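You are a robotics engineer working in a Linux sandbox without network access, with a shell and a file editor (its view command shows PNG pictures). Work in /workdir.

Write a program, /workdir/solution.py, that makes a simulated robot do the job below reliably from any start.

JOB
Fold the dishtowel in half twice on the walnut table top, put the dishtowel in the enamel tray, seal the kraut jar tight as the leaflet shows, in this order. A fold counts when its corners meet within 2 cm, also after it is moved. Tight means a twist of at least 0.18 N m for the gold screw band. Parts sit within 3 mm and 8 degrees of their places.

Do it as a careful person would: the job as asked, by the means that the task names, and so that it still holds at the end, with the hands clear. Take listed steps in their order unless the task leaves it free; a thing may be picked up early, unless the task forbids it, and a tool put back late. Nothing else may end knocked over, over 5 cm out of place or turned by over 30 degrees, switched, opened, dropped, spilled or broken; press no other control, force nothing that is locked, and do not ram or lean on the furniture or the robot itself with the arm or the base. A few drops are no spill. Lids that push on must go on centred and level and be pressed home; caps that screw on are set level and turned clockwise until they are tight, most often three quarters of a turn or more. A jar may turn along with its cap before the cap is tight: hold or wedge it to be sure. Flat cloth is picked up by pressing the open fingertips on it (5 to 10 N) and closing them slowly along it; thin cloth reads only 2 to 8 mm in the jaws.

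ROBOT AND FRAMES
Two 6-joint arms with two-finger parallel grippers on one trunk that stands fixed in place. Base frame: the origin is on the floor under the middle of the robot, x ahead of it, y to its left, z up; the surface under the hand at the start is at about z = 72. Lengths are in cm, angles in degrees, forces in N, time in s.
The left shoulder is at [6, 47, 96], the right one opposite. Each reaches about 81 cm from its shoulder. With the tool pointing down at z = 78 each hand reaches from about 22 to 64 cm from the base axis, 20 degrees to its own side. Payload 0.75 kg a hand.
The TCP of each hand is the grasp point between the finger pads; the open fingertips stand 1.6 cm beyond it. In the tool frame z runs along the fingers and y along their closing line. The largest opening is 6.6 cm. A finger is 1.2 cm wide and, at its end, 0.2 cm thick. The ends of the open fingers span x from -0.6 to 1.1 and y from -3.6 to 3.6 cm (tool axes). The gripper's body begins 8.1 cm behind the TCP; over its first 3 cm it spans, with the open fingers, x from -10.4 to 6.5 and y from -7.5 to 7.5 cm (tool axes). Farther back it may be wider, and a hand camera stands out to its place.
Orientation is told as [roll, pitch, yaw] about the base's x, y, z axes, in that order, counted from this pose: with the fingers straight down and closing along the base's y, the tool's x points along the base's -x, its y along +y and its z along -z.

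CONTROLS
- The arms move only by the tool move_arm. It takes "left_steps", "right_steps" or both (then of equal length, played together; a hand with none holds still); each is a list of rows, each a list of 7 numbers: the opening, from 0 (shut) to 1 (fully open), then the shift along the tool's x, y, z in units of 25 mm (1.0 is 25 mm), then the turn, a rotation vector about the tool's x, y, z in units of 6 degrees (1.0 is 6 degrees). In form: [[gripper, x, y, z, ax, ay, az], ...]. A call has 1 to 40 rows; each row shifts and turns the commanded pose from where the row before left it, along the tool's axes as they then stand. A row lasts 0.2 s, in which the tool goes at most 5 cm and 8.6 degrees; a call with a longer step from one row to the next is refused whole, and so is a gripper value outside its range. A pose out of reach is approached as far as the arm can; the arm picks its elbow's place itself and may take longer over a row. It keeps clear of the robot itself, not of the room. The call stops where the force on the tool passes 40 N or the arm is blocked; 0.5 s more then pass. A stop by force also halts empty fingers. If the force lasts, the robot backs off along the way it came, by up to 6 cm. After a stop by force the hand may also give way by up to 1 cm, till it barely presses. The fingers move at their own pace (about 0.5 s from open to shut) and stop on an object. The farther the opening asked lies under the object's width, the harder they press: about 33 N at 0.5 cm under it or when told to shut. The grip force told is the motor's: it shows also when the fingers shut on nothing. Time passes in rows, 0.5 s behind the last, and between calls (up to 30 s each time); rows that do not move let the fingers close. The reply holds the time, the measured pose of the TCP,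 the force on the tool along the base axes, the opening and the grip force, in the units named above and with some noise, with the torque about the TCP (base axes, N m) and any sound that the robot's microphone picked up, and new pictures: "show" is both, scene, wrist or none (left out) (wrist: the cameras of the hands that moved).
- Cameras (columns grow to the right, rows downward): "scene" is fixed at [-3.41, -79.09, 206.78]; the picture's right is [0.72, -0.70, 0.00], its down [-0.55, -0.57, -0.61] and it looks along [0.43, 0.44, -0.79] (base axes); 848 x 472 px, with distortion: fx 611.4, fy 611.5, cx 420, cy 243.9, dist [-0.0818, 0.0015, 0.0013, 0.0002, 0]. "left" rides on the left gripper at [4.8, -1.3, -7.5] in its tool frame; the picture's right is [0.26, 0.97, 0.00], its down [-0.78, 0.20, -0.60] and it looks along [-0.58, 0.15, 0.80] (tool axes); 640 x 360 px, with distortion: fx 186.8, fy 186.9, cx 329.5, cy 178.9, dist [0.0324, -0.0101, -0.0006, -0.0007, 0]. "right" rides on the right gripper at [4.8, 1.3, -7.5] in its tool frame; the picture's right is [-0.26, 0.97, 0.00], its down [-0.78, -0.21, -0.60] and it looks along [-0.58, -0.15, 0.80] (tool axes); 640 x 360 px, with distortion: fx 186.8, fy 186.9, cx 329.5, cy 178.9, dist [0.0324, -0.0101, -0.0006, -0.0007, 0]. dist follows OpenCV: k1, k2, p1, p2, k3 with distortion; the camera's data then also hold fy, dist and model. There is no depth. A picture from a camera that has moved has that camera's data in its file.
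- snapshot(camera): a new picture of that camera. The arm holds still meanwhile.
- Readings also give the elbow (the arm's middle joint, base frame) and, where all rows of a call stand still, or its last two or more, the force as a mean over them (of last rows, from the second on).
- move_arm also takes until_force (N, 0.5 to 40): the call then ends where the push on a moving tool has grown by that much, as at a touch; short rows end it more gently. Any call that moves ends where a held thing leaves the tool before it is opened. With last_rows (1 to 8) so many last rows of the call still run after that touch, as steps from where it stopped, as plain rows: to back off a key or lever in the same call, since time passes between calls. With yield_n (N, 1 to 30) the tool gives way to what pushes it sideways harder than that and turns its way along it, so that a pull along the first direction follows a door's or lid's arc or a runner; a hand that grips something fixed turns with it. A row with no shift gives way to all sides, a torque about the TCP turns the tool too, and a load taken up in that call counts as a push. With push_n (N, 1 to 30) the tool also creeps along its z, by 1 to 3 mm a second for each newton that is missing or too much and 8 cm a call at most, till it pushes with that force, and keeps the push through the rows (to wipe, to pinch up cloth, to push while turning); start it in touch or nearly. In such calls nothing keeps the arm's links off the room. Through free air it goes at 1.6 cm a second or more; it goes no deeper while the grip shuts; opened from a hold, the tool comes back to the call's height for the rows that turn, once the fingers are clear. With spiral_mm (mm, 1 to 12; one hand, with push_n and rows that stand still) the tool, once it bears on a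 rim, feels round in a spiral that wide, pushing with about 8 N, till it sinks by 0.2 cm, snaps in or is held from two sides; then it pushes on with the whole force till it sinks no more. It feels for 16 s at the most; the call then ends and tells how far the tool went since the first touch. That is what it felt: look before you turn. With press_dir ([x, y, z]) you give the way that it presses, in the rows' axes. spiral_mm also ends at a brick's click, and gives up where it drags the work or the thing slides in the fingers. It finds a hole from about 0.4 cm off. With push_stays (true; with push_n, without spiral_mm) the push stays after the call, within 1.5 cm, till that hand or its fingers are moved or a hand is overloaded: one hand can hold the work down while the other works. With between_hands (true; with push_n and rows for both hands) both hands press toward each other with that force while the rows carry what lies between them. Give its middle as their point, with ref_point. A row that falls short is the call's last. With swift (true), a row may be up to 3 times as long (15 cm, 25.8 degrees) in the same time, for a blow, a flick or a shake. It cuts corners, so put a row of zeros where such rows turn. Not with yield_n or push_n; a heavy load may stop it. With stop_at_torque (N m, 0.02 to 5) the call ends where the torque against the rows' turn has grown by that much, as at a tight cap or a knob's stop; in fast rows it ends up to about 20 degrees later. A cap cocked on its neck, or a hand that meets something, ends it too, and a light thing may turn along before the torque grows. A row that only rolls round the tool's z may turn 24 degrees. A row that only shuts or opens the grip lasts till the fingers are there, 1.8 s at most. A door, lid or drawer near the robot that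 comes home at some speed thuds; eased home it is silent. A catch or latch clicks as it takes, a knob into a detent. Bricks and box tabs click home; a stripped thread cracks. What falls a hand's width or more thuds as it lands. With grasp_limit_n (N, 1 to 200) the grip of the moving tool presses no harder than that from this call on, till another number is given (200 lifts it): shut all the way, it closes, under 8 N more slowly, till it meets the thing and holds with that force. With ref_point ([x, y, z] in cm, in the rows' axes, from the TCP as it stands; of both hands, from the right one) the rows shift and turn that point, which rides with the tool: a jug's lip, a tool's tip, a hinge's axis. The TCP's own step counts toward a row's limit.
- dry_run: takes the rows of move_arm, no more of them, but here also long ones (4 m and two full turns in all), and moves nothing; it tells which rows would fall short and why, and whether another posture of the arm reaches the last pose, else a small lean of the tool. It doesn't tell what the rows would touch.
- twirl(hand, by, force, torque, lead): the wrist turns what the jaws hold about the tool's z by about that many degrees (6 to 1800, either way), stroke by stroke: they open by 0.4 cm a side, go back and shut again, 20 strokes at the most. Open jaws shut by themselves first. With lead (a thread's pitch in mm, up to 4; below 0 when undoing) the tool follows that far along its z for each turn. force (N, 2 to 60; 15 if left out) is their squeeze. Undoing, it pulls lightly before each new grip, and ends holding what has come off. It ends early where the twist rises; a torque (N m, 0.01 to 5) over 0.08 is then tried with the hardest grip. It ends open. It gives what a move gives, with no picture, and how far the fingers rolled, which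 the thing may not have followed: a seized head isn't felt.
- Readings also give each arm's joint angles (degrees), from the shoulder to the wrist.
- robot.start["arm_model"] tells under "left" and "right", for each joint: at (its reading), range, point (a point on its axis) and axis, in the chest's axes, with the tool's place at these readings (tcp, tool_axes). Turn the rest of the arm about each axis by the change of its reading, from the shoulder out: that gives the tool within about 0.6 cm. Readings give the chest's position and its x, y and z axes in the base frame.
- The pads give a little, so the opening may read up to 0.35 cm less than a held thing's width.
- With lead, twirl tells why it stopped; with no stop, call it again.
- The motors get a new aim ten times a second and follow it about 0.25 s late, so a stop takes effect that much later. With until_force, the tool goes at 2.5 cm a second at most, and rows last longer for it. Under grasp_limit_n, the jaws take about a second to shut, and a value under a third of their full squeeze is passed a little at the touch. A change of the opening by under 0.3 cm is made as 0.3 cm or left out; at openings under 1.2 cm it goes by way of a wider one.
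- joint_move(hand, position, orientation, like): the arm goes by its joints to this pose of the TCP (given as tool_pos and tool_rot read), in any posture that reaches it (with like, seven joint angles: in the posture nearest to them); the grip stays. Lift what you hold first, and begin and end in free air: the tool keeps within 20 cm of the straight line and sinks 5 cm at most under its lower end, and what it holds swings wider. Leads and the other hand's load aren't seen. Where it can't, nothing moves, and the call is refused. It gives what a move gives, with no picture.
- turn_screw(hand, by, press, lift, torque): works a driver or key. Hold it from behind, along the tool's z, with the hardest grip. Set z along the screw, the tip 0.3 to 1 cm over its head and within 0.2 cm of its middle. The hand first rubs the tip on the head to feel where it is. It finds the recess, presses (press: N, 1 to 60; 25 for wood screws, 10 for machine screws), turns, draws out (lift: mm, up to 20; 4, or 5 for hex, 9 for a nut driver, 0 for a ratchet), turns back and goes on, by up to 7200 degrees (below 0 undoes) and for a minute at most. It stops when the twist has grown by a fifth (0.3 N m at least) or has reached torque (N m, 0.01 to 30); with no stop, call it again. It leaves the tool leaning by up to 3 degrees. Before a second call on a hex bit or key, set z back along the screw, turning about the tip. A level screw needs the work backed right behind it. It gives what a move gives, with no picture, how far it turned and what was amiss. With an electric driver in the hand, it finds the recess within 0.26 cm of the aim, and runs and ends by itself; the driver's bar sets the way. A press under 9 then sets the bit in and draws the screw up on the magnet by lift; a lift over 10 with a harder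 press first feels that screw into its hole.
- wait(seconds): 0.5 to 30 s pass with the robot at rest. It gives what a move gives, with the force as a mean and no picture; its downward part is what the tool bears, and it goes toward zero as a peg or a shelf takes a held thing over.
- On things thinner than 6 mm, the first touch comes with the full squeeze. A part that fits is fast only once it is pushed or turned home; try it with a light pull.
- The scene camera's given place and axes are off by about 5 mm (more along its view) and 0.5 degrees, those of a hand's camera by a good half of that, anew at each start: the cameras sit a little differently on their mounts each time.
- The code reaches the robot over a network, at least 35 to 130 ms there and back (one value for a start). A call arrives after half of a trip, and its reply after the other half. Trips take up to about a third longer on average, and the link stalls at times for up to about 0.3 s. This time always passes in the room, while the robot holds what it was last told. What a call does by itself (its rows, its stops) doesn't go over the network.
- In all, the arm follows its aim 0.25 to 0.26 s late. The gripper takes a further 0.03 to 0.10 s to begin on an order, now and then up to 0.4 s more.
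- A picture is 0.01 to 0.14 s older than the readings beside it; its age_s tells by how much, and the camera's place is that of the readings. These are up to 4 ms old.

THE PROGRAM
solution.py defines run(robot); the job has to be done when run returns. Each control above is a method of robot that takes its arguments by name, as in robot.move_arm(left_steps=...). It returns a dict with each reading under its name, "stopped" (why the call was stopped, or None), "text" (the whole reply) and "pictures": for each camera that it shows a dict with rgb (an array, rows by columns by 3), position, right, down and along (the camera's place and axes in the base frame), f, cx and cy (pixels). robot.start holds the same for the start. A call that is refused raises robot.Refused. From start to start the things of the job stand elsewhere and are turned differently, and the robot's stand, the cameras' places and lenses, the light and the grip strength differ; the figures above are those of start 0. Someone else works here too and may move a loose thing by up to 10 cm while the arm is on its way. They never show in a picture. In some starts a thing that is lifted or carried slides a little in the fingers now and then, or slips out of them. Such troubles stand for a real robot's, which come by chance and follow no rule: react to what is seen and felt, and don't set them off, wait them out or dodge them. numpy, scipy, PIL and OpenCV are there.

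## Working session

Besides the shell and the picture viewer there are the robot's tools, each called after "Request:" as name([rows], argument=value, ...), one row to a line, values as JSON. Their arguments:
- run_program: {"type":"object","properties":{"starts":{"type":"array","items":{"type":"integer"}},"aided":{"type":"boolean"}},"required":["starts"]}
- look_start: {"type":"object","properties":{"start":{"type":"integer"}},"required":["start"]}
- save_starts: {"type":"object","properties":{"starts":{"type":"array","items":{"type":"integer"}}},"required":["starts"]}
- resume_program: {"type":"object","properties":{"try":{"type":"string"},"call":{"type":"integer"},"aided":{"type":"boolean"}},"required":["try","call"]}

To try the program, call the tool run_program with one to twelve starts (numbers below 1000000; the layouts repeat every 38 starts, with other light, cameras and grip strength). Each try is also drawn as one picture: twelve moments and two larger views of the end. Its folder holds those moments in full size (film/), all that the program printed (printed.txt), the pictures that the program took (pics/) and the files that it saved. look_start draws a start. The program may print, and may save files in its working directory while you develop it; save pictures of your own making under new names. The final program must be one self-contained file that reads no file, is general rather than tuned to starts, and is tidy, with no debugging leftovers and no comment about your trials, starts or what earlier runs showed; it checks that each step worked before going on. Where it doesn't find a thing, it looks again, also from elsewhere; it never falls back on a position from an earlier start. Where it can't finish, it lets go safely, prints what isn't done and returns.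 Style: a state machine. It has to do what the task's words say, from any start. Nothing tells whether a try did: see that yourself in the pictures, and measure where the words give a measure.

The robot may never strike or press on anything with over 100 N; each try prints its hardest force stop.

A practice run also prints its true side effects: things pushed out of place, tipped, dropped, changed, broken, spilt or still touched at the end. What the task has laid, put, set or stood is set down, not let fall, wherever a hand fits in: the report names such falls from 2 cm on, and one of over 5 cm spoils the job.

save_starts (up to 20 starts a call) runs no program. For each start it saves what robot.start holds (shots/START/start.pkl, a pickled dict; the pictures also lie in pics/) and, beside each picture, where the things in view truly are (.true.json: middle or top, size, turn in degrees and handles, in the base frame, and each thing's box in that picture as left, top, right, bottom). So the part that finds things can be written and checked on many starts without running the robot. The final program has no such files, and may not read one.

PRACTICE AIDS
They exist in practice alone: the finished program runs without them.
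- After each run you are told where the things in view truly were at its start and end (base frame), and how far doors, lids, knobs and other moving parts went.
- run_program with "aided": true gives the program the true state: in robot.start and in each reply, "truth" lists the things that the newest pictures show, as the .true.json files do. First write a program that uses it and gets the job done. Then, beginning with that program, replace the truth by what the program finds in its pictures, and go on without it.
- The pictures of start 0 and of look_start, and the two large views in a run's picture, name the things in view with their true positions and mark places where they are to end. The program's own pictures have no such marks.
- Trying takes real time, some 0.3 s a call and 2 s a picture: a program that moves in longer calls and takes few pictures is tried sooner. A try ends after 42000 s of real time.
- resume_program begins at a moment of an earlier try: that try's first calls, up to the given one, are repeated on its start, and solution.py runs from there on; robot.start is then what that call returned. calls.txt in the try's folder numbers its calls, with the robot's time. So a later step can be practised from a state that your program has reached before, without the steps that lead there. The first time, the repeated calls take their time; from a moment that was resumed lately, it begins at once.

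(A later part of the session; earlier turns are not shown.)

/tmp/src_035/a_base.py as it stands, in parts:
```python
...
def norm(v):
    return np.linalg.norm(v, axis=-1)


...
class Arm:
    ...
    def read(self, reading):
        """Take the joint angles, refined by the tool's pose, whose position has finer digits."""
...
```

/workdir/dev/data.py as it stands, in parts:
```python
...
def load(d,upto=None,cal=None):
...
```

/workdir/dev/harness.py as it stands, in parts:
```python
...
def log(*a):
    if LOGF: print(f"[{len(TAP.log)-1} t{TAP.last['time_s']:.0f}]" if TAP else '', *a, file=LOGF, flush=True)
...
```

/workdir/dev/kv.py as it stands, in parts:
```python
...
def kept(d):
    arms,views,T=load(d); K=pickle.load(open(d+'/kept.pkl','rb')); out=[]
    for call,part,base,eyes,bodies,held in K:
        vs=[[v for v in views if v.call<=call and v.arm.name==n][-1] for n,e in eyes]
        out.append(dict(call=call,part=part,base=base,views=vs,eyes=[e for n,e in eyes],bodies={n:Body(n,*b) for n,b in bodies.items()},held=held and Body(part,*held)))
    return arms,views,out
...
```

```bash
cd /workdir; cat runs/043_start22/log.txt | cut -c1-220 | head -60; ls runs/043_start22/pics | head -80; cat dev/pv.py
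```

```text
[0 t0] STATE cached
[0 t0] STATE parts
[2 t5] STATE make_room
[2 t5] clearing bung 0.1
[6 t20] low look bung [44.7 12.8 73.1] lean 0 m0.95 err [ 0.57 -0.34  0.04] T1
[9 t23] at grasp 0.07 [-0.04  0.01  2.81] [ 1.6 -2.4 -0.1]
[10 t25] gripped 1.63
[11 t27] load [-0.03  0.02  2.82] [ 0.  0. -1.] merit 0.49 w 1.53 bung [44.7 12.8 74.8] lean 0 m0.49 err [ 0.61 -0.25  0.01] T0
[12 t30] load [-0.03  0.02  2.83] [ 0.  0. -1.] merit 0.46 w 1.53 bung [56.3 33.9 74. ] lean 1 m0.46 err [ 0.98 -0.53 -0.07] T1
[19 t39] STATE make_room
[19 t39] plan [-2.  0.] [0, 0] [38.5  -3.18] 90 3.3 20
[19 t39] STATE reach_towel
[24 t55] flat err [ 0.41 -0.9 ] -1.5 40.2 29.8
[24 t55] STATE pinch_towel
[28 t69] true near [2.6 2. ] far [2.7 2.7] [0.2, 0.2]
[30 t69] hems near [2.55 2.11] far [2.63 2.65]
[30 t69] STATE fold_once
[33 t79] laid [8.1 0.8] c0(+20.8,+7.2,0.1) c3(+15.4,+1.1,0.1) c2(-19.5,+6.7,0.1) c1(-18.8,+7.0,0.2)
[35 t79] breadths [13.35 13.21]
[35 t79] STATE take_end
[37 t83] roll 34
[41 t90] corner [-1.2  4.7]
[41 t90] slid [8.3 0.7] c0(+21.2,+7.0,0.1) c3(+15.6,+0.9,0.1) c2(-18.7,+6.9,0.7) c1(-18.1,+7.1,0.5)
[44 t96] gripped [8.3 0.6] c0(+21.5,+6.7,0.1) c3(+15.7,+0.8,0.1) c2(-18.7,+6.8,1.5) c1(-18.2,+7.1,1.4)
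[44 t96] STATE fold_again
[46 t102] dragged REL c0(+2.6,+2.9) c3(-2.5,-3.0) c2(-31.7,+1.2) c1(-31.4,+1.4) max 37.7 z [0.1, 0.1, 15.9, 15.6] top 88.5 m [33.3, -10.6] w 0.2
[46 t102] left corner err 1.0 2.83 heading 90
[47 t106] landing [ 35.42 -11.1    0.  ] 92.58609452750255 32
[50 t114] landed REL c0(+2.6,+3.2) c3(-2.6,-3.2) c2(+0.6,+2.6) c1(+0.9,+2.7) max 8.2 z [0.1, 0.1, 2.1, 1.1] top 74.8 m [33.3, -9.9] w 0.24
[51 t117] STATE check_packet
[52 t119] packet REL c0(+2.9,+2.9) c3(-2.9,-2.9) c2(+1.2,+2.6) c1(+1.1,+2.9) max 8.2 z [0.1, 0.1, 0.7, 0.5] top 74.5 m [33.4, -9.9] w 6.6
[52 t119] fitted [ 37.68 -18.58] 93 18.4 14.8 corners at [9.46 5.24] [[30.4, -7.1, 72.1], [30.0, -27.8, 72.6], [45.1, -27.4, 73.4], [44.8, -8.6, 72.1]]
[52 t119] STATE stage_packet
[52 t119] shove [12.  7.] -15 0
[55 t131] packet REL c0(+2.9,+2.9) c3(-2.9,-2.9) c2(+1.1,+2.6) c1(+1.0,+2.9) max 8.2 z [0.1, 0.1, 0.6, 0.4] top 74.5 m [46.6, -2.2] w 6.6
[55 t131] fitted [ 48.83 -11.9 ] 80 18.2 14.9 corners at [9.75 5.27] [[39.0, -18.8, 72.6], [53.7, -22.0, 73.4], [57.9, -3.6, 72.1], [44.3, 1.2, 72.1]]
[55 t131] STATE lay_in_tray
[63 t146] taken REL c0(+3.0,+2.9) c3(-3.0,-2.9) c2(+1.3,+2.7) c1(+1.2,+2.9) max 8.3 z [0.1, 0.1, 0.6, 0.4] top 75.7 m [46.5, -2.2] w 0.41
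[63 t146] tray 78 31 2 48
[64 t151] hanging REL c0(+2.8,+2.9) c3(-2.8,-2.9) c2(+1.1,+2.8) c1(+0.9,+2.9) max 7.9 z [0.1, 0.1, 0.3, 0.3] top 79.8 m [42.0, -24.2] w 0.41
[65 t154] over REL c0(+0.6,+0.9) c3(-0.6,-0.9) c2(-1.1,+0.9) c1(-1.2,+1.1) max 2.1 z [0.5, 0.5, 0.9, 0.8] top 78.1 m [38.4, -32.7] w 0.41
[67 t159] STATE check_tray
[68 t161] packet REL c0(+0.6,+0.9) c3(-0.6,-0.9) c2(-0.7,+0.9) c1(-0.9,+1.1) max 2.1 z [0.5, 0.5, 0.8, 0.7] top 74.7 m [39.1, -31.0] w 6.56
[68 t161] fitted [ 42.99 -42.37] 79 19.7 14.8 corners at [10.06  6.47] [[33.7, -50.2, 72.5], [48.2, -52.9, 74.1], [51.9, -34.3, 74.7], [38.4, -30.2, 72.5]]
[69 t164] STATE jar
000_left.json
000_left.png
000_right.json
000_right.png
000_scene.json
000_scene.png
005_left.json
005_left.png
006_left.json
006_left.png
008_left.json
008_left.png
015_left.json
015_left.png
016_left.json
016_left.png
031_left.json
031_left.png
032_right.json
032_right.png
039_left.json
039_left.png
040_right.json
040_right.png
045_left.json
045_left.png
046_right.json
046_right.png
054_right.json
054_right.png
061_left.json
061_left.png
067_right.json
067_right.png
069_right.json
069_right.png
073_right.json
073_right.png
084_right.json
084_right.png
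090_right.json
090_right.png
import os,pickle,re,sys
exec(open('/workdir/dev/data.py').read())
# pv.py COLS R K HEIGHT run_start:call:side ...   crops round the jar's axis at a height
cols,r,k,h=int(sys.argv[1]),int(sys.argv[2]),float(sys.argv[3]),float(sys.argv[4]); ims=[]; C={}
for a in sys.argv[5:]:
    d,c,side=a.split(':')
    if d not in C: C[d]=load('/workdir/runs/'+d.replace('_','_start'))[1]
    v=min((v for v in C[d] if v.arm.name[0]==side),key=lambda v:abs(v.call-int(c)))
    im=np.ascontiguousarray(draw(v,[],at_height(v.T['jar']['centre'],72+h),r,k)); cv2.putText(im,f'{d} {v.call}',(4,14),0,.5,(0,255,255),1); ims.append(im)
sheet(ims,cols)
```

```bash
cd /workdir; cat runs/043_start20/log.txt | cut -c1-220 | tail -28; sed -n 18,42p runs/043_start0/log.txt | cut -c1-220
```

```text
[10 t31] true near [1.9 2.7] far [3.1 2.2] [0.22, 0.22]
[12 t31] hems near [0.78 4.15] far [3.91 0.83]
[12 t31] TROUBLE pinch_towel the fingers have gathered the towel unevenly 
[12 t31] STATE smooth_towel
[19 t48] raised [29.3 29.1] c0(+19.9,+12.7,0.1) c3(+19.3,-16.6,0.1) c2(-20.8,-17.0,0.1) c1(-20.3,+12.1,0.1)
[22 t58] raised [29.5 29.6] c0(+19.8,+16.8,0.1) c3(+19.5,-12.7,0.1) c2(-20.6,-13.3,0.1) c1(-20.2,+16.3,0.1)
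[32 t79] STATE make_room
[32 t79] plan [0. 0.] [0, 0] [35.5   8.33] 98 2.5 55
[32 t79] STATE reach_towel
[34 t86] flat err [-0.17  0.25] 0.4 40.2 29.8
[34 t86] STATE pinch_towel
[40 t102] true near [2.6 2. ] far [2.3 2.4] [0.18, 0.22]
[42 t102] hems near [2.48 2.33] far [2.26 2.38]
[42 t102] STATE fold_once
[45 t113] laid [1.5 0.9] c0(+20.6,+5.9,0.2) c3(+19.1,+5.5,0.1) c2(-20.4,+6.6,0.1) c1(-19.6,+6.9,0.2)
[47 t113] breadths [12.68 13.05]
[47 t113] STATE take_end
[49 t116] roll 9
[53 t124] corner [-1.4  4.7]
[53 t124] slid [1.5 0.8] c0(+20.7,+5.6,0.1) c3(+19.3,+5.2,0.1) c2(-19.8,+7.1,0.7) c1(-19.1,+7.3,0.5)
[56 t129] gripped [1.5 0.8] c0(+20.8,+5.6,0.2) c3(+19.4,+5.2,0.1) c2(-19.8,+6.8,1.9) c1(-19.0,+7.1,1.9)
[56 t129] STATE fold_again
[58 t134] dragged REL c0(+0.6,+0.2) c3(-0.6,-0.2) c2(-33.3,+0.5) c1(-33.1,+0.8) max 37.6 z [0.2, 0.1, 16.4, 16.1] top 89.0 m [27.8, 22.7] w 0.25
[58 t134] left corner err 0.56 1.1 heading 98
[59 t136] landing [31.97 22.28  0.  ] 97.61893495544196 -20
[61 t142]    SHORT right hand row 7 (row 7: joint 2 at its end (1 is at the shoulder); short by 0.8 cm and 0.0 degrees)
[61 t142] TROUBLE fold_again a move was cut short: right hand out of reach, approached as far as the arm can 
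[61 t142] STATE give_up
[36 t82] STATE reach_towel
[38 t90] flat err [ 0.3  -0.34] -0.5 40.2 29.8
[38 t90] STATE pinch_towel
[44 t105] true near [2.3 2.1] far [2.4 2.3] [0.2, 0.2]
[46 t105] hems near [2.45 2.2 ] far [2.4  2.22]
[46 t105] STATE fold_once
[49 t115] laid [3.9 0.8] c0(+20.9,+6.8,0.1) c3(+17.8,+4.5,0.1) c2(-20.0,+6.6,0.1) c1(-19.2,+6.7,0.3)
[51 t115] breadths [12.65 13.17]
[51 t115] STATE take_end
[53 t120] roll 39
[57 t127] corner [-1.7  4.9]
[57 t127] slid [3.9 0.7] c0(+21.2,+6.6,0.1) c3(+18.0,+4.3,0.1) c2(-19.5,+6.8,0.8) c1(-18.8,+6.8,0.7)
[60 t132] gripped [4.  0.9] c0(+21.2,+6.7,0.1) c3(+18.0,+4.3,0.1) c2(-19.5,+6.4,1.5) c1(-18.6,+6.4,1.7)
[60 t132] STATE fold_again
[62 t139] dragged REL c0(+1.6,+1.2) c3(-1.5,-1.1) c2(-32.1,-0.2) c1(-30.1,-0.2) max 37.4 z [0.2, 0.1, 16.4, 16.9] top 88.9 m [31.8, -13.8] w 0.21
[62 t139] left corner err 0.55 1.16 heading 90
[63 t143] landing [ 35.94 -14.85   0.  ] 91.60969680304277 35
[66 t150] landed REL c0(+1.6,+1.1) c3(-1.5,-1.1) c2(+0.4,+0.3) c1(+0.2,+0.3) max 3.8 z [0.1, 0.1, 1.9, 1.6] top 75.9 m [31.8, -13.4] w 0.24
[67 t154] STATE check_packet
[68 t156] packet REL c0(+1.6,+1.1) c3(-1.6,-1.1) c2(+0.7,+0.3) c1(+0.4,+0.4) max 3.9 z [0.1, 0.1, 0.7, 0.6] top 75.9 m [31.6, -13.2] w 6.58
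[68 t156] fitted [ 37.46 -22.23] 89 19.5 14.4 corners at [9.18 6.24] [[29.3, -32.2, 72.7], [44.4, -32.0, 73.3], [43.7, -14.8, 74.7], [30.5, -11.6, 72.1]]
[68 t156] STATE stage_packet
[68 t156] shove [3. 6.] 27 0
[71 t165] packet REL c0(+1.5,+1.2) c3(-1.5,-1.2) c2(+0.6,+0.4) c1(+0.4,+0.4) max 3.9 z [0.1, 0.1, 0.8, 0.6] top 76.0 m [30.6, -11.4] w 6.58
[71 t165] fitted [ 40.14 -16.93] 116 19.6 14.7 corners at [9.37 6.28] [[28.9, -10.6, 72.1], [37.2, -29.6, 72.6], [50.6, -22.5, 73.3], [42.3, -7.5, 74.6]]
```

```bash
cd /workdir; python3 - <<'E'
import cv2,numpy as np,glob
r='runs/043_start22/pics/'
ims=[cv2.imread(r+f) for f in ['031_left.png','039_left.png','045_left.png','061_left.png']]
import os
print(sorted(os.listdir('runs/043_start0/pics'))[::2])
cv2.imwrite('v/a.png',np.vstack([np.hstack(ims[:2]),np.hstack(ims[2:])]))
E
ls runs/043_start22/film; cat runs/043_start22/calls.txt | sed -n 24,40p | cut -c1-160
```

```text
['000_left.json', '000_right.json', '000_scene.json', '009_left.json', '010_right.json', '020_left.json', '021_right.json', '041_left.json', '043_left.json', '045_right.json', '047_right.json', '050_left.json', '052_right.json', '061_left.json', '062_right.json', '067_left.json', '068_right.json', '076_right.json', '082_left.json', '087_right.json', '089_right.json', '093_right.json', '100_right.json', '106_right.json']
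00_0s.png
01_13s.png
02_25s.png
03_44s.png
04_57s.png
05_75s.png
06_89s.png
07_100s.png
08_114s.png
09_138s.png
10_154s.png
11_164s.png
24 55.2 s move_arm
25 57.4 s move_arm
26 59.6 s move_arm
27 67.0 s move_arm
28 68.9 s move_arm
29 69.0 s snapshot
30 69.1 s snapshot
31 71.5 s move_arm
32 75.3 s move_arm
33 78.9 s move_arm
34 79.0 s snapshot
35 79.1 s snapshot
36 80.9 s move_arm
37 83.1 s move_arm
38 84.3 s move_arm
39 88.9 s move_arm
40 90.5 s move_arm
```

View /workdir/v/a.png

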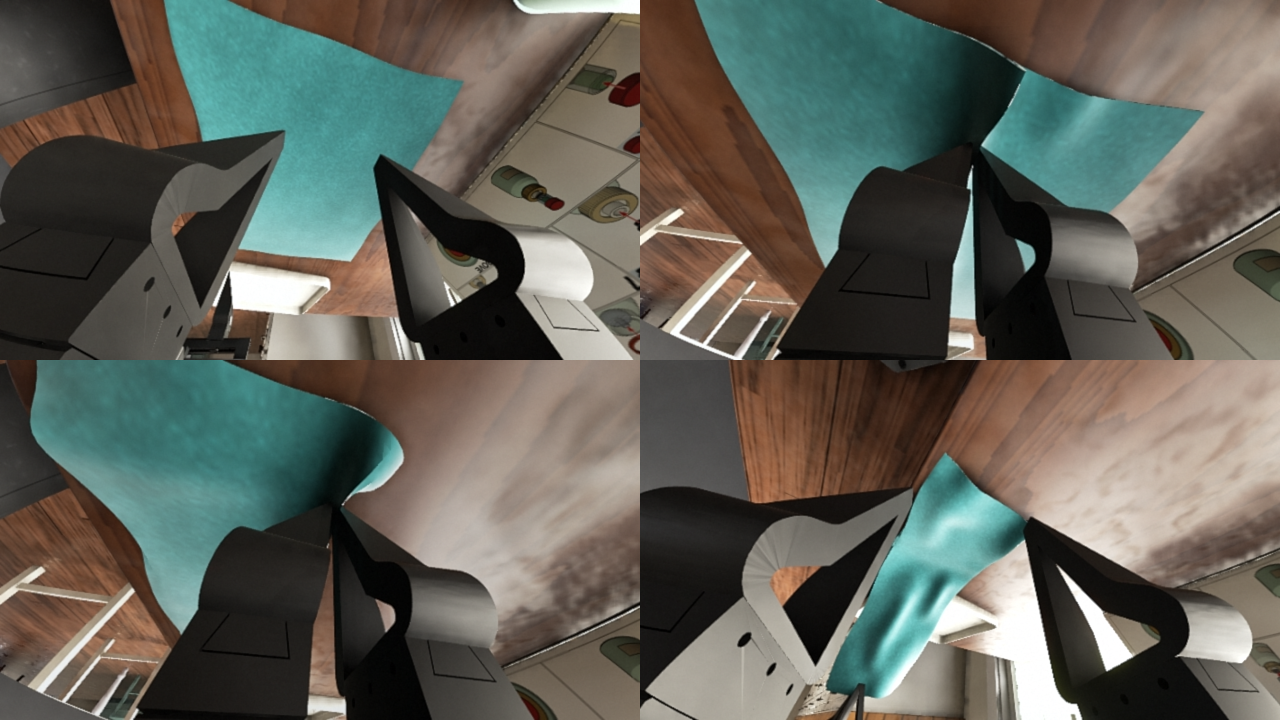

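```bash
cd /workdir; python3 - <<'E'
import glob,re,pickle,numpy as np
rows=[]
for r in ['033','034','035','036','037','038','039','040','041','043']:
    for d in sorted(glob.glob(f'runs/{r}_start*')):
        try: L=open(d+'/log.txt').read().splitlines()
        except: continue
        plan=[l for l in L if '] plan ' in l]; laid=[l for l in L if '] laid ' in l]
        if not laid or not plan: continue
        s=int(d.split('start')[1].split('_')[0])
        rows.append((s%38,r,plan[-1].split('plan')[1][:60],laid[-1].split('laid')[1][:62]))
for x in sorted(rows): print(*x)
E
```

```text
0 035  [-2.  0.] [0, 0] [38.5  -6.13] 90 3.3 5  [1.9 0.8] c0(+20.9,+6.8,0.1) c3(+19.0,+6.7,0.1) c2(-19.8,+6.7
0 041  [-2.  2.] [0, 0] [38.5  -6.18] 90 3.3 8  [1.7 0.8] c0(+21.0,+6.9,0.1) c3(+19.3,+6.5,0.1) c2(-19.7,+6.8
0 043  [0. 0.] [0, 0] [38.5  -6.39] 90 3.3 5  [3.9 0.8] c0(+20.9,+6.8,0.1) c3(+17.8,+4.5,0.1) c2(-20.0,+6.6
1 035  [-2.  0.] [0, 0] [37.   -6.18] 90 1.8 8  [1.5 0.7] c0(+20.9,+6.6,0.1) c3(+19.4,+6.3,0.1) c2(-19.8,+6.5
1 036  [-2.  0.] [0, 0] [37.   -7.15] 90 2.0 8  [1.4 0.9] c0(+21.3,+6.0,0.2) c3(+20.1,+5.3,0.1) c2(-19.8,+6.5
1 041  [-2.  0.] [0, 0] [37.   -7.18] 90 1.8 8  [1.4 0.8] c0(+21.0,+6.6,0.1) c3(+19.6,+6.4,0.1) c2(-19.9,+6.3
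2 035  [0. 0.] [0, 0] [35.5  -9.45] 90 5.3 2  [1.7 0.9] c0(+21.1,+6.8,0.1) c3(+19.5,+6.1,0.1) c2(-19.9,+5.6
2 041  [0. 0.] [0, 0] [35.5  -9.45] 90 5.3 2  [1.6 1.1] c0(+21.0,+7.2,0.1) c3(+19.4,+6.8,0.1) c2(-19.9,+5.6
2 043  [0. 0.] [0, 0] [ 35.5  -10.04] 90 5.3 2  [1.6 0.9] c0(+21.0,+6.9,0.1) c3(+19.5,+6.4,0.1) c2(-19.7,+5.3
3 035  [0. 0.] [0, 0] [34.    4.83] 90 3.4 32  [1.7 0.8] c0(+20.9,+6.4,0.1) c3(+19.2,+6.1,0.1) c2(-20.2,+6.3
3 041  [0. 0.] [0, 0] [34.    4.83] 90 3.1 35  [2.2 0.5] c0(+21.0,+6.5,0.1) c3(+18.8,+6.6,0.1) c2(-19.5,+6.5
3 043  [0. 0.] [0, 0] [34.    4.34] 90 3.6 35  [1.3 0.9] c0(+20.9,+6.5,0.2) c3(+19.7,+6.1,0.1) c2(-20.2,+6.3
4 035  [0. 0.] [0, 0] [34.   -1.17] 90 3.8 17  [2.2 0.5] c0(+21.1,+6.8,0.1) c3(+18.9,+6.9,0.1) c2(-19.6,+6.7
4 041  [0. 0.] [0, 0] [34.   -1.17] 90 3.8 20  [2.3 1.7] c0(+21.0,+6.7,0.1) c3(+18.7,+6.9,0.1) c2(-20.0,+5.3
4 043  [0. 0.] [0, 0] [34.   -1.17] 90 3.8 20  [1.4 0.9] c0(+20.9,+6.7,0.2) c3(+19.6,+6.3,0.1) c2(-20.1,+6.6
5 035  [0. 0.] [0, 0] [34.   -3.28] 90 3.1 11  [2.3 1.4] c0(+21.4,+6.2,0.1) c3(+19.1,+6.4,0.1) c2(-19.6,+5.8
5 041  [0. 0.] [0, 0] [35.5  -6.28] 82 2.5 8  [1.7 1.2] c0(+21.4,+6.5,0.1) c3(+19.7,+6.1,0.1) c2(-19.6,+5.7
5 043  [0. 0.] [0, 0] [35.5  -6.28] 82 2.5 8  [1.9 1.2] c0(+21.4,+6.4,0.1) c3(+19.5,+6.2,0.1) c2(-19.6,+5.7
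6 035  [0. 0.] [0, 0] [35.5  -5.98] 90 5.3 8  [1.8 1.1] c0(+21.3,+6.7,0.1) c3(+19.6,+6.2,0.1) c2(-19.7,+5.9
7 035  [0. 0.] [0, 0] [32.5  -2.88] 90 2.3 8  [1.5 0.9] c0(+21.4,+6.5,0.2) c3(+20.0,+6.0,0.1) c2(-19.7,+6.9
7 041  [0. 0.] [0, 0] [32.5  -2.88] 90 2.3 11  [1.5 0.9] c0(+20.8,+6.7,0.1) c3(+19.3,+6.5,0.1) c2(-20.1,+6.2
8 035  [-8.  0.] [0, 0] [ 35.5  -12.07] 90 3.7 2  [1.9 1.4] c0(+20.8,+7.5,0.1) c3(+18.9,+7.4,0.1) c2(-20.3,+6.5
8 041  [-8.  0.] [0, 0] [ 35.5  -12.07] 90 3.7 2  [8.1 0.3] c0(+19.9,+6.4,0.1) c3(+13.3,+1.7,0.1) c2(-18.9,+7.4
8 043  [0. 0.] [0, 0] [ 34.   -11.32] 90 3.8 2  [2.2 0.7] c0(+20.9,+7.2,0.1) c3(+18.7,+7.3,0.1) c2(-20.0,+7.3
9 043  [0. 0.] [0, 0] [34.   -5.17] 90 3.8 8  [2.3 1.2] c0(+21.2,+6.8,0.1) c3(+18.9,+6.8,0.1) c2(-19.7,+6.1
10 043  [0. 0.] [0, 0] [ 35.5 -10.9] 90 3.5 2  [1.3 1. ] c0(+20.8,+6.8,0.2) c3(+19.7,+6.2,0.1) c2(-19.9,+5.9
11 035  [0. 0.] [0, 0] [32.5  -5.18] 90 3.4 2  [1.8 0.9] c0(+21.2,+6.3,0.1) c3(+19.4,+6.0,0.1) c2(-19.6,+6.6
11 036  [0. 0.] [0, 0] [32.5  -6.08] 90 3.8 2  [1.8 1.2] c0(+21.2,+6.4,0.1) c3(+19.4,+6.2,0.1) c2(-19.9,+6.4
11 041  [0. 0.] [0, 0] [32.5  -6.18] 90 4.9 2  [1.8 1.1] c0(+21.2,+6.8,0.1) c3(+19.4,+6.6,0.1) c2(-19.7,+6.5
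12 036  [0. 0.] [0, 0] [31.    5.27] 90 3.4 38  [1.6 1.2] c0(+21.4,+6.7,0.1) c3(+19.8,+6.3,0.1) c2(-19.5,+5.8
14 035  [0. 0.] [0, 0] [34.  -4.6] 90 3.8 8  [1.7 0.7] c0(+21.1,+6.1,0.1) c3(+19.4,+5.8,0.1) c2(-19.6,+6.7
14 041  [0. 0.] [0, 0] [34.  -4.6] 90 3.8 8  [1.4 1.6] c0(+21.2,+6.0,0.1) c3(+19.8,+5.8,0.1) c2(-20.1,+5.9
15 036  [-8.  0.] [0, 0] [37.   -8.54] 90 1.8 8  [1.5 0.8] c0(+20.6,+7.0,0.1) c3(+19.1,+6.8,0.1) c2(-20.3,+7.0
15 041  [-8.  0.] [0, 0] [38.5  -8.18] 90 2.7 8  [1.6 0.7] c0(+20.6,+7.0,0.1) c3(+19.0,+6.7,0.1) c2(-20.2,+7.0
17 036  [0. 0.] [0, 0] [34.   -4.15] 90 2.8 11  [2.2 1.7] c0(+20.8,+6.5,0.1) c3(+18.6,+6.6,0.1) c2(-20.5,+6.0
18 043  [-2. -2.] [0, 0] [38.5 -4.9] 90 3.3 17  [1.4 0.8] c0(+21.1,+7.2,0.2) c3(+19.8,+6.8,0.1) c2(-19.8,+6.5
20 043  [0. 0.] [0, 0] [35.5   8.33] 98 2.5 55  [1.5 0.9] c0(+20.6,+5.9,0.2) c3(+19.1,+5.5,0.1) c2(-20.4,+6.6
21 036  [0. 0.] [0, 0] [46.   -0.78] 98 2.4 55  [1.6 6.2] c0(+21.1,+7.3,0.2) c3(+19.9,+6.2,0.1) c2(-20.1,+5.4
22 043  [-2.  0.] [0, 0] [38.5  -3.18] 90 3.3 20  [8.1 0.8] c0(+20.8,+7.2,0.1) c3(+15.4,+1.1,0.1) c2(-19.5,+6.7
26 036  [-4.  0.] [0, 0] [ 34.  -11.4] 90 3.4 8  [1.7 0.9] c0(+21.2,+7.0,0.1) c3(+19.5,+6.7,0.1) c2(-19.7,+6.2
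29 036  [0. 0.] [0, 0] [31.    4.29] 90 3.5 29  [1.8 1. ] c0(+21.5,+7.2,0.1) c3(+19.7,+6.8,0.1) c2(-19.5,+6.7
29 041  [0. 0.] [0, 0] [31.    4.82] 90 3.3 32  [1.6 0.8] c0(+21.7,+7.3,0.1) c3(+20.2,+6.8,0.1) c2(-19.0,+6.5
33 036  [0. 0.] [0, 0] [34.   -5.25] 90 3.5 2  [3.4 6.1] c0(+21.5,+7.3,0.1) c3(+18.1,+7.2,0.1) c2(-21.3,+1.1
37 036  [0. 0.] [0, 0] [34.    3.25] 90 2.9 41  [1.6 0.7] c0(+21.6,+7.2,0.1) c3(+20.0,+7.0,0.1) c2(-19.1,+6.9
```

```bash
cd /workdir; cat dev/fa.py
```

```text
import sys,glob,re,numpy as np
for run in sys.argv[1:]:
  for d in sorted(glob.glob('/workdir/runs/%s_start*'%run),key=lambda d:int(d.split('start')[1].split('_')[0])):
    try: T=open(d+'/log.txt').read()
    except Exception: continue
    def g(tag,k=0):
        m=[x for x in re.findall(r'\] '+tag+r' (.*)',T) if tag not in('packet','gripped','laid') or 'c0' in x]; return m[k] if m else None
    def cs(s): return np.array(re.findall(r'\(([-+\d.]+),([-+\d.]+)',s),float)
    if not g('packet') or not g('gripped') or not g('laid') or 'c0' not in g('packet') or 'c0' not in g('packet',-1): continue
    la,gr,dr,ld,pk=[cs(g(t)) for t in('laid','gripped','dragged','landed','packet')]; fin=cs(g('packet',-1))
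    if min(map(len,(la,gr,pk,fin)))<4: continue
    cor=re.findall(r'[-\d.]+',g('corner',-1)); le=g('left corner err').split()
    mx=lambda k: re.search(r'max ([\d.]+)',g('packet',k))[1]
    print(run,d.split('start')[1].ljust(3),'laid L',(la[0]-la[1]).round(1),'R',(la[3]-la[2]).round(1),'grip R',(gr[3]-gr[2]).round(1),'cor',cor,'lerr',le[:2],'| pk L',(pk[0]-pk[1]).round(1),'R',(pk[3]-pk[2]).round(1),'flap',((pk[3]+pk[2])/2).round(1),mx(0),'| end',((fin[3]+fin[2])/2).round(1),mx(-1))
```

```bash
cd /workdir; cat src/a_base.py | sed -n 1,140p; grep -n "def " src/c_rig.py; sed -n '/def move/,/def grip/p' src/c_rig.py
```

```text
"""Fold a dishtowel twice, lay it in the tray, and seal the kraut jar with its airlock lid.

Lengths are in cm and angles in degrees. A pose is a pair (position, axes as columns).
"""
import collections
import contextlib
import functools
import itertools

import cv2
import numpy as np
from scipy import ndimage, optimize, sparse

X, Y, UP = np.eye(3)
TABLE = 72.0
FINGER = 1.6        # from the TCP to the fingertips
JAWS = 6.6          # largest opening
JOINTS = [0, 1, 3, 4, 5, 6]
POINTING_DOWN = np.diag([-1.0, 1.0, -1.0])
FINGER_SECTIONS = np.array([        # corners of a finger's cross sections, from its inner face
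    [[-half, 0, z], [half, 0, z], [half, thick, z], [-half, thick, z]]
    for z, half, thick in ((1.6, 0.62, 0.25), (0, 0.9, 0.8), (-2.8, 1.5, 2.2), (-3.8, 2.2, 4.0), (-8, 2.4, 4.3))])


class Trouble(Exception):
    """A step did not work."""


# ---------------------------------------------------------------- geometry

def norm(v):
    return np.linalg.norm(v, axis=-1)


def unit(v):
    v = np.asarray(v, float)
    return v / np.maximum(norm(v), 1e-12)[..., None]


def turn(vector):
    """Rotation matrix of a rotation vector."""
    return cv2.Rodrigues(np.radians(np.asarray(vector, float)))[0]


def turn_of(matrix):
    """Rotation vector of a rotation matrix."""
    half = (matrix - matrix.T)[[2, 0, 1], [1, 2, 0]] / 2
    cosine = (np.trace(matrix) - 1) / 2
    if cosine < -0.99:
        return np.degrees(cv2.Rodrigues(np.ascontiguousarray(matrix))[0].ravel())
    return unit(half) * np.degrees(np.arctan2(norm(half), cosine))


def angle(a, b):
    return np.degrees(np.arccos(np.clip(np.sum(unit(a) * unit(b), -1), -1, 1)))


def swing(a, b):
    """The smallest rotation that takes direction a to direction b."""
    return turn(unit(np.cross(a, b) + 1e-9 * Y) * angle(a, b))


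def bearing(v):
    return np.degrees(np.arctan2(v[1], v[0]))


def toward(heading):
    return turn(UP * heading) @ X


def wrap(degrees, period=360):
    return (degrees + period / 2) % period - period / 2


def at_height(point, z):
    return np.array([point[0], point[1], z], float)


def tool_axes(heading, tilt=0.0, roll=0.0):
    """Fingers down with the camera behind them, then tipped forward along the heading."""
    return turn(UP * heading) @ turn(-Y * tilt) @ turn(X * roll) @ POINTING_DOWN


def grid(low, high, step, z):
    """Points over a rectangle of the plane at height z, x along the rows and y along the columns."""
    xs, ys = (np.arange(low[k], high[k], step) for k in (0, 1))
    return np.stack(np.meshgrid(xs, ys, [z], indexing="ij"), -1)[:, :, 0]


def box_distance(beyond):
    """Signed distance from a box, given how far points lie beyond its faces."""
    return norm(np.maximum(beyond, 0)) + np.minimum(beyond.max(-1), 0)


def raised(pose, height):
    return pose[0] + UP * height, pose[1]


def cross_matrix(v):
    return np.cross(np.eye(3), v[..., None, :])


# ---------------------------------------------------------------- arms

class Arm:
    """Kinematics of one arm, with its calibration and an estimate of its joints' friction.

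    A joint moves only once its command leads it by more than its friction holds. The lead
    needed is the middle of that dead band plus or minus its half width; both are tracked.
    """

    STIFFNESS = np.array([300.0, 300, 300, 60, 60, 60])     # N cm per degree
    HALF_BAND = np.array([0.16, 0.0, 0.45, 0.18, 0.25, 0.16])
    FINE_GAIN = np.array([4.0, 22, 6, 2, 2.5, 1.5])         # lead per degree still to go

    def __init__(self, name, reading):
        self.name = name
        model = reading["arm_model"][name]
        chest = np.round(reading["chest position"], 1)
        self.home = np.array(model["at"])[JOINTS]
        self.limits = np.array(model["range"])[JOINTS]
        self.pivots = np.array(model["point"])[JOINTS] + chest
        self.hinges = unit(np.array(model["axis"])[JOINTS])
        self.tool = np.array(model["tcp"]) + chest, turn(turn_of(np.array(model["tool_axes"]).T))
        self.shoulder = self.pivots[1]
        self.hand = np.sign(self.hinges[0, 2])          # the arms are mirror images
        self.wrist_length = norm(self.tool[0] - self.pivots[4])
        self.span = norm(self.pivots[2] - self.shoulder) + norm(self.pivots[4] - self.pivots[2])
        self.offsets, self.sag, self.white = np.zeros(6), np.zeros(6), np.ones(3)
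        self.band = np.zeros((6, 2))
        self.band_doubt = np.tile(np.diag([0.5, 0.04]) ** 2, (6, 1, 1))
        self.read(reading)
        self.opening = self.width
        self.forget_command()
        camera = reading["pictures"][name]
        position, axes = self.command
        self.mount = (axes.T @ (camera["position"] - position), axes.T @ camera_axes(camera))

    def forward(self, q):
        """Tool pose and Jacobian (per degree) for joint angles q."""
8:    def __init__(self, robot):
13:    def call(self, control, **arguments):
21:    def look(self, arm):
24:    def move(self, plans, speed=14.0, free=True, still=0, may_stop=False, **options):
65:    def move_and_look(self, plans, **options):
69:    def play(self, rows, **options):
78:    def grip(self, arms, *openings, **options):
84:    def roll(self, arm, degrees, pace=20, **options):
87:    def settle(self, arms, within=0.05, tries=6):
105:def survey(rig):
    def move(self, plans, speed=14.0, free=True, still=0, may_stop=False, **options):
        """Lead each arm in plans through its list of poses, all in step. Returns the reply.

        A pose may carry two more items: the opening to arrive with, and the force to push with.
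        With free set the hands are taken to touch nothing, so that their lag tells of friction.
        """
        tracks = {arm: ([], [], []) for arm in plans}
        for stage in zip(*plans.values()):
            stage = [(way[:2], arm.opening if len(way) < 3 or way[2] is None else way[2], way[3] if len(way) > 3 else 0 * UP)
                     for arm, way in zip(plans, stage)]
            count = int(np.ceil(max(max(norm(pose[0] - arm.goal[0]) / (0.2 * speed), norm(push - arm.push) / 4,
                                        arm.turn_to(pose) / min(6.5, 0.5 * speed + 1), 1)
                                    for arm, (pose, _, push) in zip(plans, stage))))
            for arm, (pose, opening, push) in zip(plans, stage):
                poses, openings, pushes = tracks[arm]
                poses.extend(arm.path(pose, count))
                openings.extend(np.linspace(arm.opening, opening, count + 1)[1:])
                pushes.extend(np.linspace(arm.push, push, count + 1)[1:])
                arm.opening, arm.push = opening, push
        before = {arm: arm.q for arm in plans}
        rows = {arm: arm.rows(*track) for arm, track in tracks.items()}
        total = max(map(len, rows.values())) + still
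        for arm, listed in rows.items():
            listed.extend([[listed[-1][0]] + [0] * 6] * (total - len(listed)))
            if free and still:
                listed.append(arm.resting_row())
        total += bool(free and still)
        show = options.pop("show", None)
        for part in np.array_split(np.arange(total), -(-total // 40)):
            if show and part[-1] == total - 1:
                options["show"] = show
            reply = self.play({arm: [listed[i] for i in part] for arm, listed in rows.items()}, **options)
            if self.stopped:
                break
        if free and not self.stopped:
            for arm in plans:
                arm.learn_friction(before[arm])
        if self.stopped and not may_stop:
            raise Trouble("a move was cut short: " + self.stopped)
        return reply

    def move_and_look(self, plans, **options):
        pictures = self.move(plans, still=1, show="wrist", **options)["pictures"]
        return [View(pictures[arm.name], arm) for arm in plans]

    def play(self, rows, **options):
        """Play ready-made rows for some arms."""
        reply = self.call("move_arm", **{arm.name + "_steps": listed for arm, listed in rows.items()}, **options)
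        self.stopped = reply["stopped"] or next((key for key in reply if "out of reach" in key), None)
        if self.stopped:
            for arm in rows:
                arm.forget_command()
        return reply

    def grip(self, arms, *openings, **options):
```

```bash
cd /workdir; cat > dev/hg.py <<'E'
import sys,glob,pickle,numpy as np
np.set_printoptions(precision=1,suppress=True,linewidth=200)
for run in sys.argv[1:]:
  for d in sorted(glob.glob('/workdir/runs/%s_start*'%run),key=lambda d:int(d.split('start')[1].split('_')[0])):
    L=pickle.load(open(d+'/log.pkl','rb')); K=pickle.load(open(d+'/kept.pkl','rb'))
    k=[k for k in K if k[1]=='laid']
    if not k: continue
    k=k[0]; out=[]
    for i in(k[0]-2,k[0]-1,k[0]):
        r=L[i][2]; T={t['name']:t for t in r['truth']}
        if 'dishtowel' not in T: out.append('?'); continue
        C=np.array(T['dishtowel']['own_corners']); l,rr=np.array(r['left_tool_pos']),np.array(r['right_tool_pos']); m=(l+rr)/2; a=l-rr; a[2]=0; a/=np.linalg.norm(a); c=np.array([-a[1],a[0],0])
        out.append(' '.join('(%+.1f,%+.1f,%.1f)'%((C[j]-m)@a,(C[j]-m)@c,C[j,2]-72) for j in((0,3,1,2) if i==k[0]-1 else (0,3)))+(' x%.0f'%m[0] if i==k[0]-1 else ''))
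    print(run,d.split('start')[1].ljust(3),' | '.join(out))
E
python3 dev/hg.py 041 043
```

```text
041 0   (+21.0,-0.3,1.9) (+19.3,-0.5,1.7) | (+21.2,+1.0,2.0) (+19.3,+0.0,1.8) (-18.7,+1.8,2.1) (-19.7,+0.7,1.9) x28 | (+21.3,+12.7,0.1) (+19.6,+12.3,0.1)
041 1   (+20.4,-1.5,1.9) (+18.4,-0.7,1.7) | (+20.9,+1.4,2.1) (+18.8,+1.1,1.7) (-18.8,+1.2,1.9) (-19.7,+0.3,1.9) x26 | (+21.2,+12.6,0.1) (+19.8,+12.4,0.1)
041 2   (+20.5,-0.8,2.0) (+18.5,-1.4,2.0) | (+20.6,+0.7,2.3) (+18.6,+0.6,2.1) (-19.0,+1.5,1.8) (-20.0,+0.7,1.7) x25 | (+20.6,+12.9,0.1) (+19.0,+12.5,0.1)
041 3   (+20.6,-0.9,1.8) (+18.6,-0.9,1.5) | (+21.0,+1.1,2.1) (+18.9,+0.4,1.6) (-18.7,+1.6,2.1) (-19.5,+0.7,2.0) x23 | (+21.0,+12.7,0.1) (+18.8,+12.8,0.1)
041 4   (+20.3,-1.5,1.7) (+18.6,-0.9,1.5) | (+20.8,+1.2,1.8) (+18.6,+0.8,1.4) (-18.8,+2.5,2.2) (-19.7,+0.9,1.9) x23 | (+21.0,+12.8,0.1) (+18.7,+13.0,0.1)
041 5   (+20.2,-1.6,1.8) (+18.4,-1.2,1.6) | (+20.8,+0.9,1.8) (+18.6,+0.1,1.4) (-19.0,+2.1,2.3) (-19.9,+0.4,2.0) x25 | (+20.8,+12.9,0.1) (+19.2,+12.4,0.1)
041 7   (+20.7,-0.9,1.9) (+18.6,-0.1,1.7) | (+21.2,+1.3,2.0) (+18.7,+1.1,1.5) (-18.6,+1.8,1.9) (-19.5,+0.5,1.8) x22 | (+21.1,+12.7,0.1) (+19.6,+12.5,0.1)
041 8   (+21.2,+3.0,3.4) (+13.7,-3.4,3.6) | (+21.4,+2.9,4.0) (+13.8,-1.2,3.7) (-18.2,+2.6,2.1) (-18.6,+2.2,1.9) x25 | (+20.2,+12.1,0.1) (+13.6,+7.4,0.1)
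041 11  (+21.2,-0.3,2.2) (+19.4,-0.1,2.0) | (+21.3,+0.6,2.0) (+19.5,+0.3,1.8) (-18.2,+2.6,2.1) (-19.4,+1.2,2.0) x22 | (+21.6,+12.6,0.1) (+19.8,+12.4,0.1)
041 14  (+20.9,-0.8,2.2) (+19.2,-1.8,2.1) | (+21.1,+1.0,1.9) (+19.4,-0.0,1.8) (-18.8,+1.9,2.0) (-19.9,+0.8,1.9) x24 | (+21.2,+12.4,0.1) (+19.8,+12.2,0.1)
041 15  (+20.5,-1.3,2.1) (+18.7,-1.2,1.9) | (+21.2,+1.3,2.1) (+18.6,+0.4,1.6) (-18.5,+2.3,2.1) (-19.5,+1.3,2.1) x28 | (+21.1,+12.5,0.1) (+19.5,+12.2,0.1)
041 29  (+20.4,-0.5,2.1) (+18.4,-0.4,1.7) | (+20.3,+2.2,1.9) (+18.2,+1.2,1.4) (-19.4,+1.7,2.2) (-20.1,+0.6,2.1) x20 | (+20.7,+13.2,0.1) (+19.2,+12.7,0.1)
043 0   (+19.1,+6.8,3.8) (+18.2,-4.2,2.5) | (+17.8,+8.2,4.3) (+18.2,-2.4,2.0) (-18.9,+2.0,2.2) (-19.7,+0.6,2.0) x28 | (+21.4,+12.4,0.1) (+18.3,+10.2,0.1)
043 2   (+20.8,+0.8,2.4) (+18.9,-0.1,2.2) | (+20.6,+2.1,2.2) (+18.5,+1.4,1.7) (-19.3,+2.3,2.2) (-20.1,+0.5,2.0) x25 | (+20.7,+12.9,0.1) (+19.2,+12.4,0.1)
043 3   (+20.7,+0.2,2.0) (+19.2,+0.4,1.9) | (+21.1,+1.1,2.2) (+19.3,+0.2,1.9) (-18.7,+1.5,2.1) (-19.7,+1.0,2.0) x23 | (+21.2,+12.6,0.2) (+19.9,+12.2,0.1)
043 4   (+20.6,-0.5,1.8) (+18.9,-0.2,1.7) | (+20.7,+1.5,1.8) (+18.9,+1.1,1.5) (-19.1,+1.9,1.9) (-20.1,+0.7,1.8) x23 | (+20.8,+12.8,0.2) (+19.5,+12.4,0.1)
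043 5   (+20.3,-1.1,1.5) (+18.2,-0.3,1.3) | (+20.7,+1.5,1.7) (+18.3,+1.3,1.1) (-19.4,+1.8,2.4) (-20.2,+0.3,2.0) x25 | (+20.7,+13.0,0.1) (+18.8,+12.7,0.1)
043 8   (+21.2,+0.6,1.8) (+19.3,-0.2,1.7) | (+21.5,+1.4,2.2) (+19.4,+0.5,1.9) (-18.4,+2.3,1.7) (-19.4,+0.8,1.6) x23 | (+21.2,+12.9,0.1) (+19.0,+13.0,0.1)
043 9   (+20.4,-0.8,2.0) (+18.7,-0.2,1.8) | (+21.0,+2.3,2.2) (+18.9,+1.3,1.7) (-18.9,+1.8,2.2) (-20.0,+0.8,2.1) x23 | (+21.0,+12.9,0.1) (+18.7,+12.9,0.1)
043 10  (+20.9,+0.3,2.1) (+19.1,-0.5,1.8) | (+20.9,+2.0,2.3) (+18.9,+1.7,1.9) (-19.0,+2.2,2.3) (-19.9,+0.5,2.0) x25 | (+21.1,+12.7,0.2) (+19.9,+12.1,0.1)
043 18  (+20.9,+1.0,1.9) (+18.7,+1.0,1.6) | (+20.9,+2.0,1.9) (+18.7,+1.7,1.4) (-19.0,+2.1,2.3) (-19.9,+0.7,2.0) x28 | (+21.2,+12.8,0.2) (+19.9,+12.4,0.1)
043 20  (+21.2,+0.5,1.7) (+20.1,+0.3,1.9) | (+21.3,+1.1,2.1) (+19.5,-0.1,1.7) (-18.2,+2.2,2.1) (-19.4,+1.0,1.9) x25 | (+21.7,+12.4,0.2) (+20.2,+11.9,0.1)
043 22  (+20.6,+0.3,2.4) (+17.9,-3.4,2.6) | (+20.6,+1.7,2.3) (+18.0,-0.2,1.8) (-19.1,+2.0,2.2) (-20.1,+0.9,2.1) x28 | (+20.1,+12.7,0.1) (+14.6,+6.6,0.1)
```

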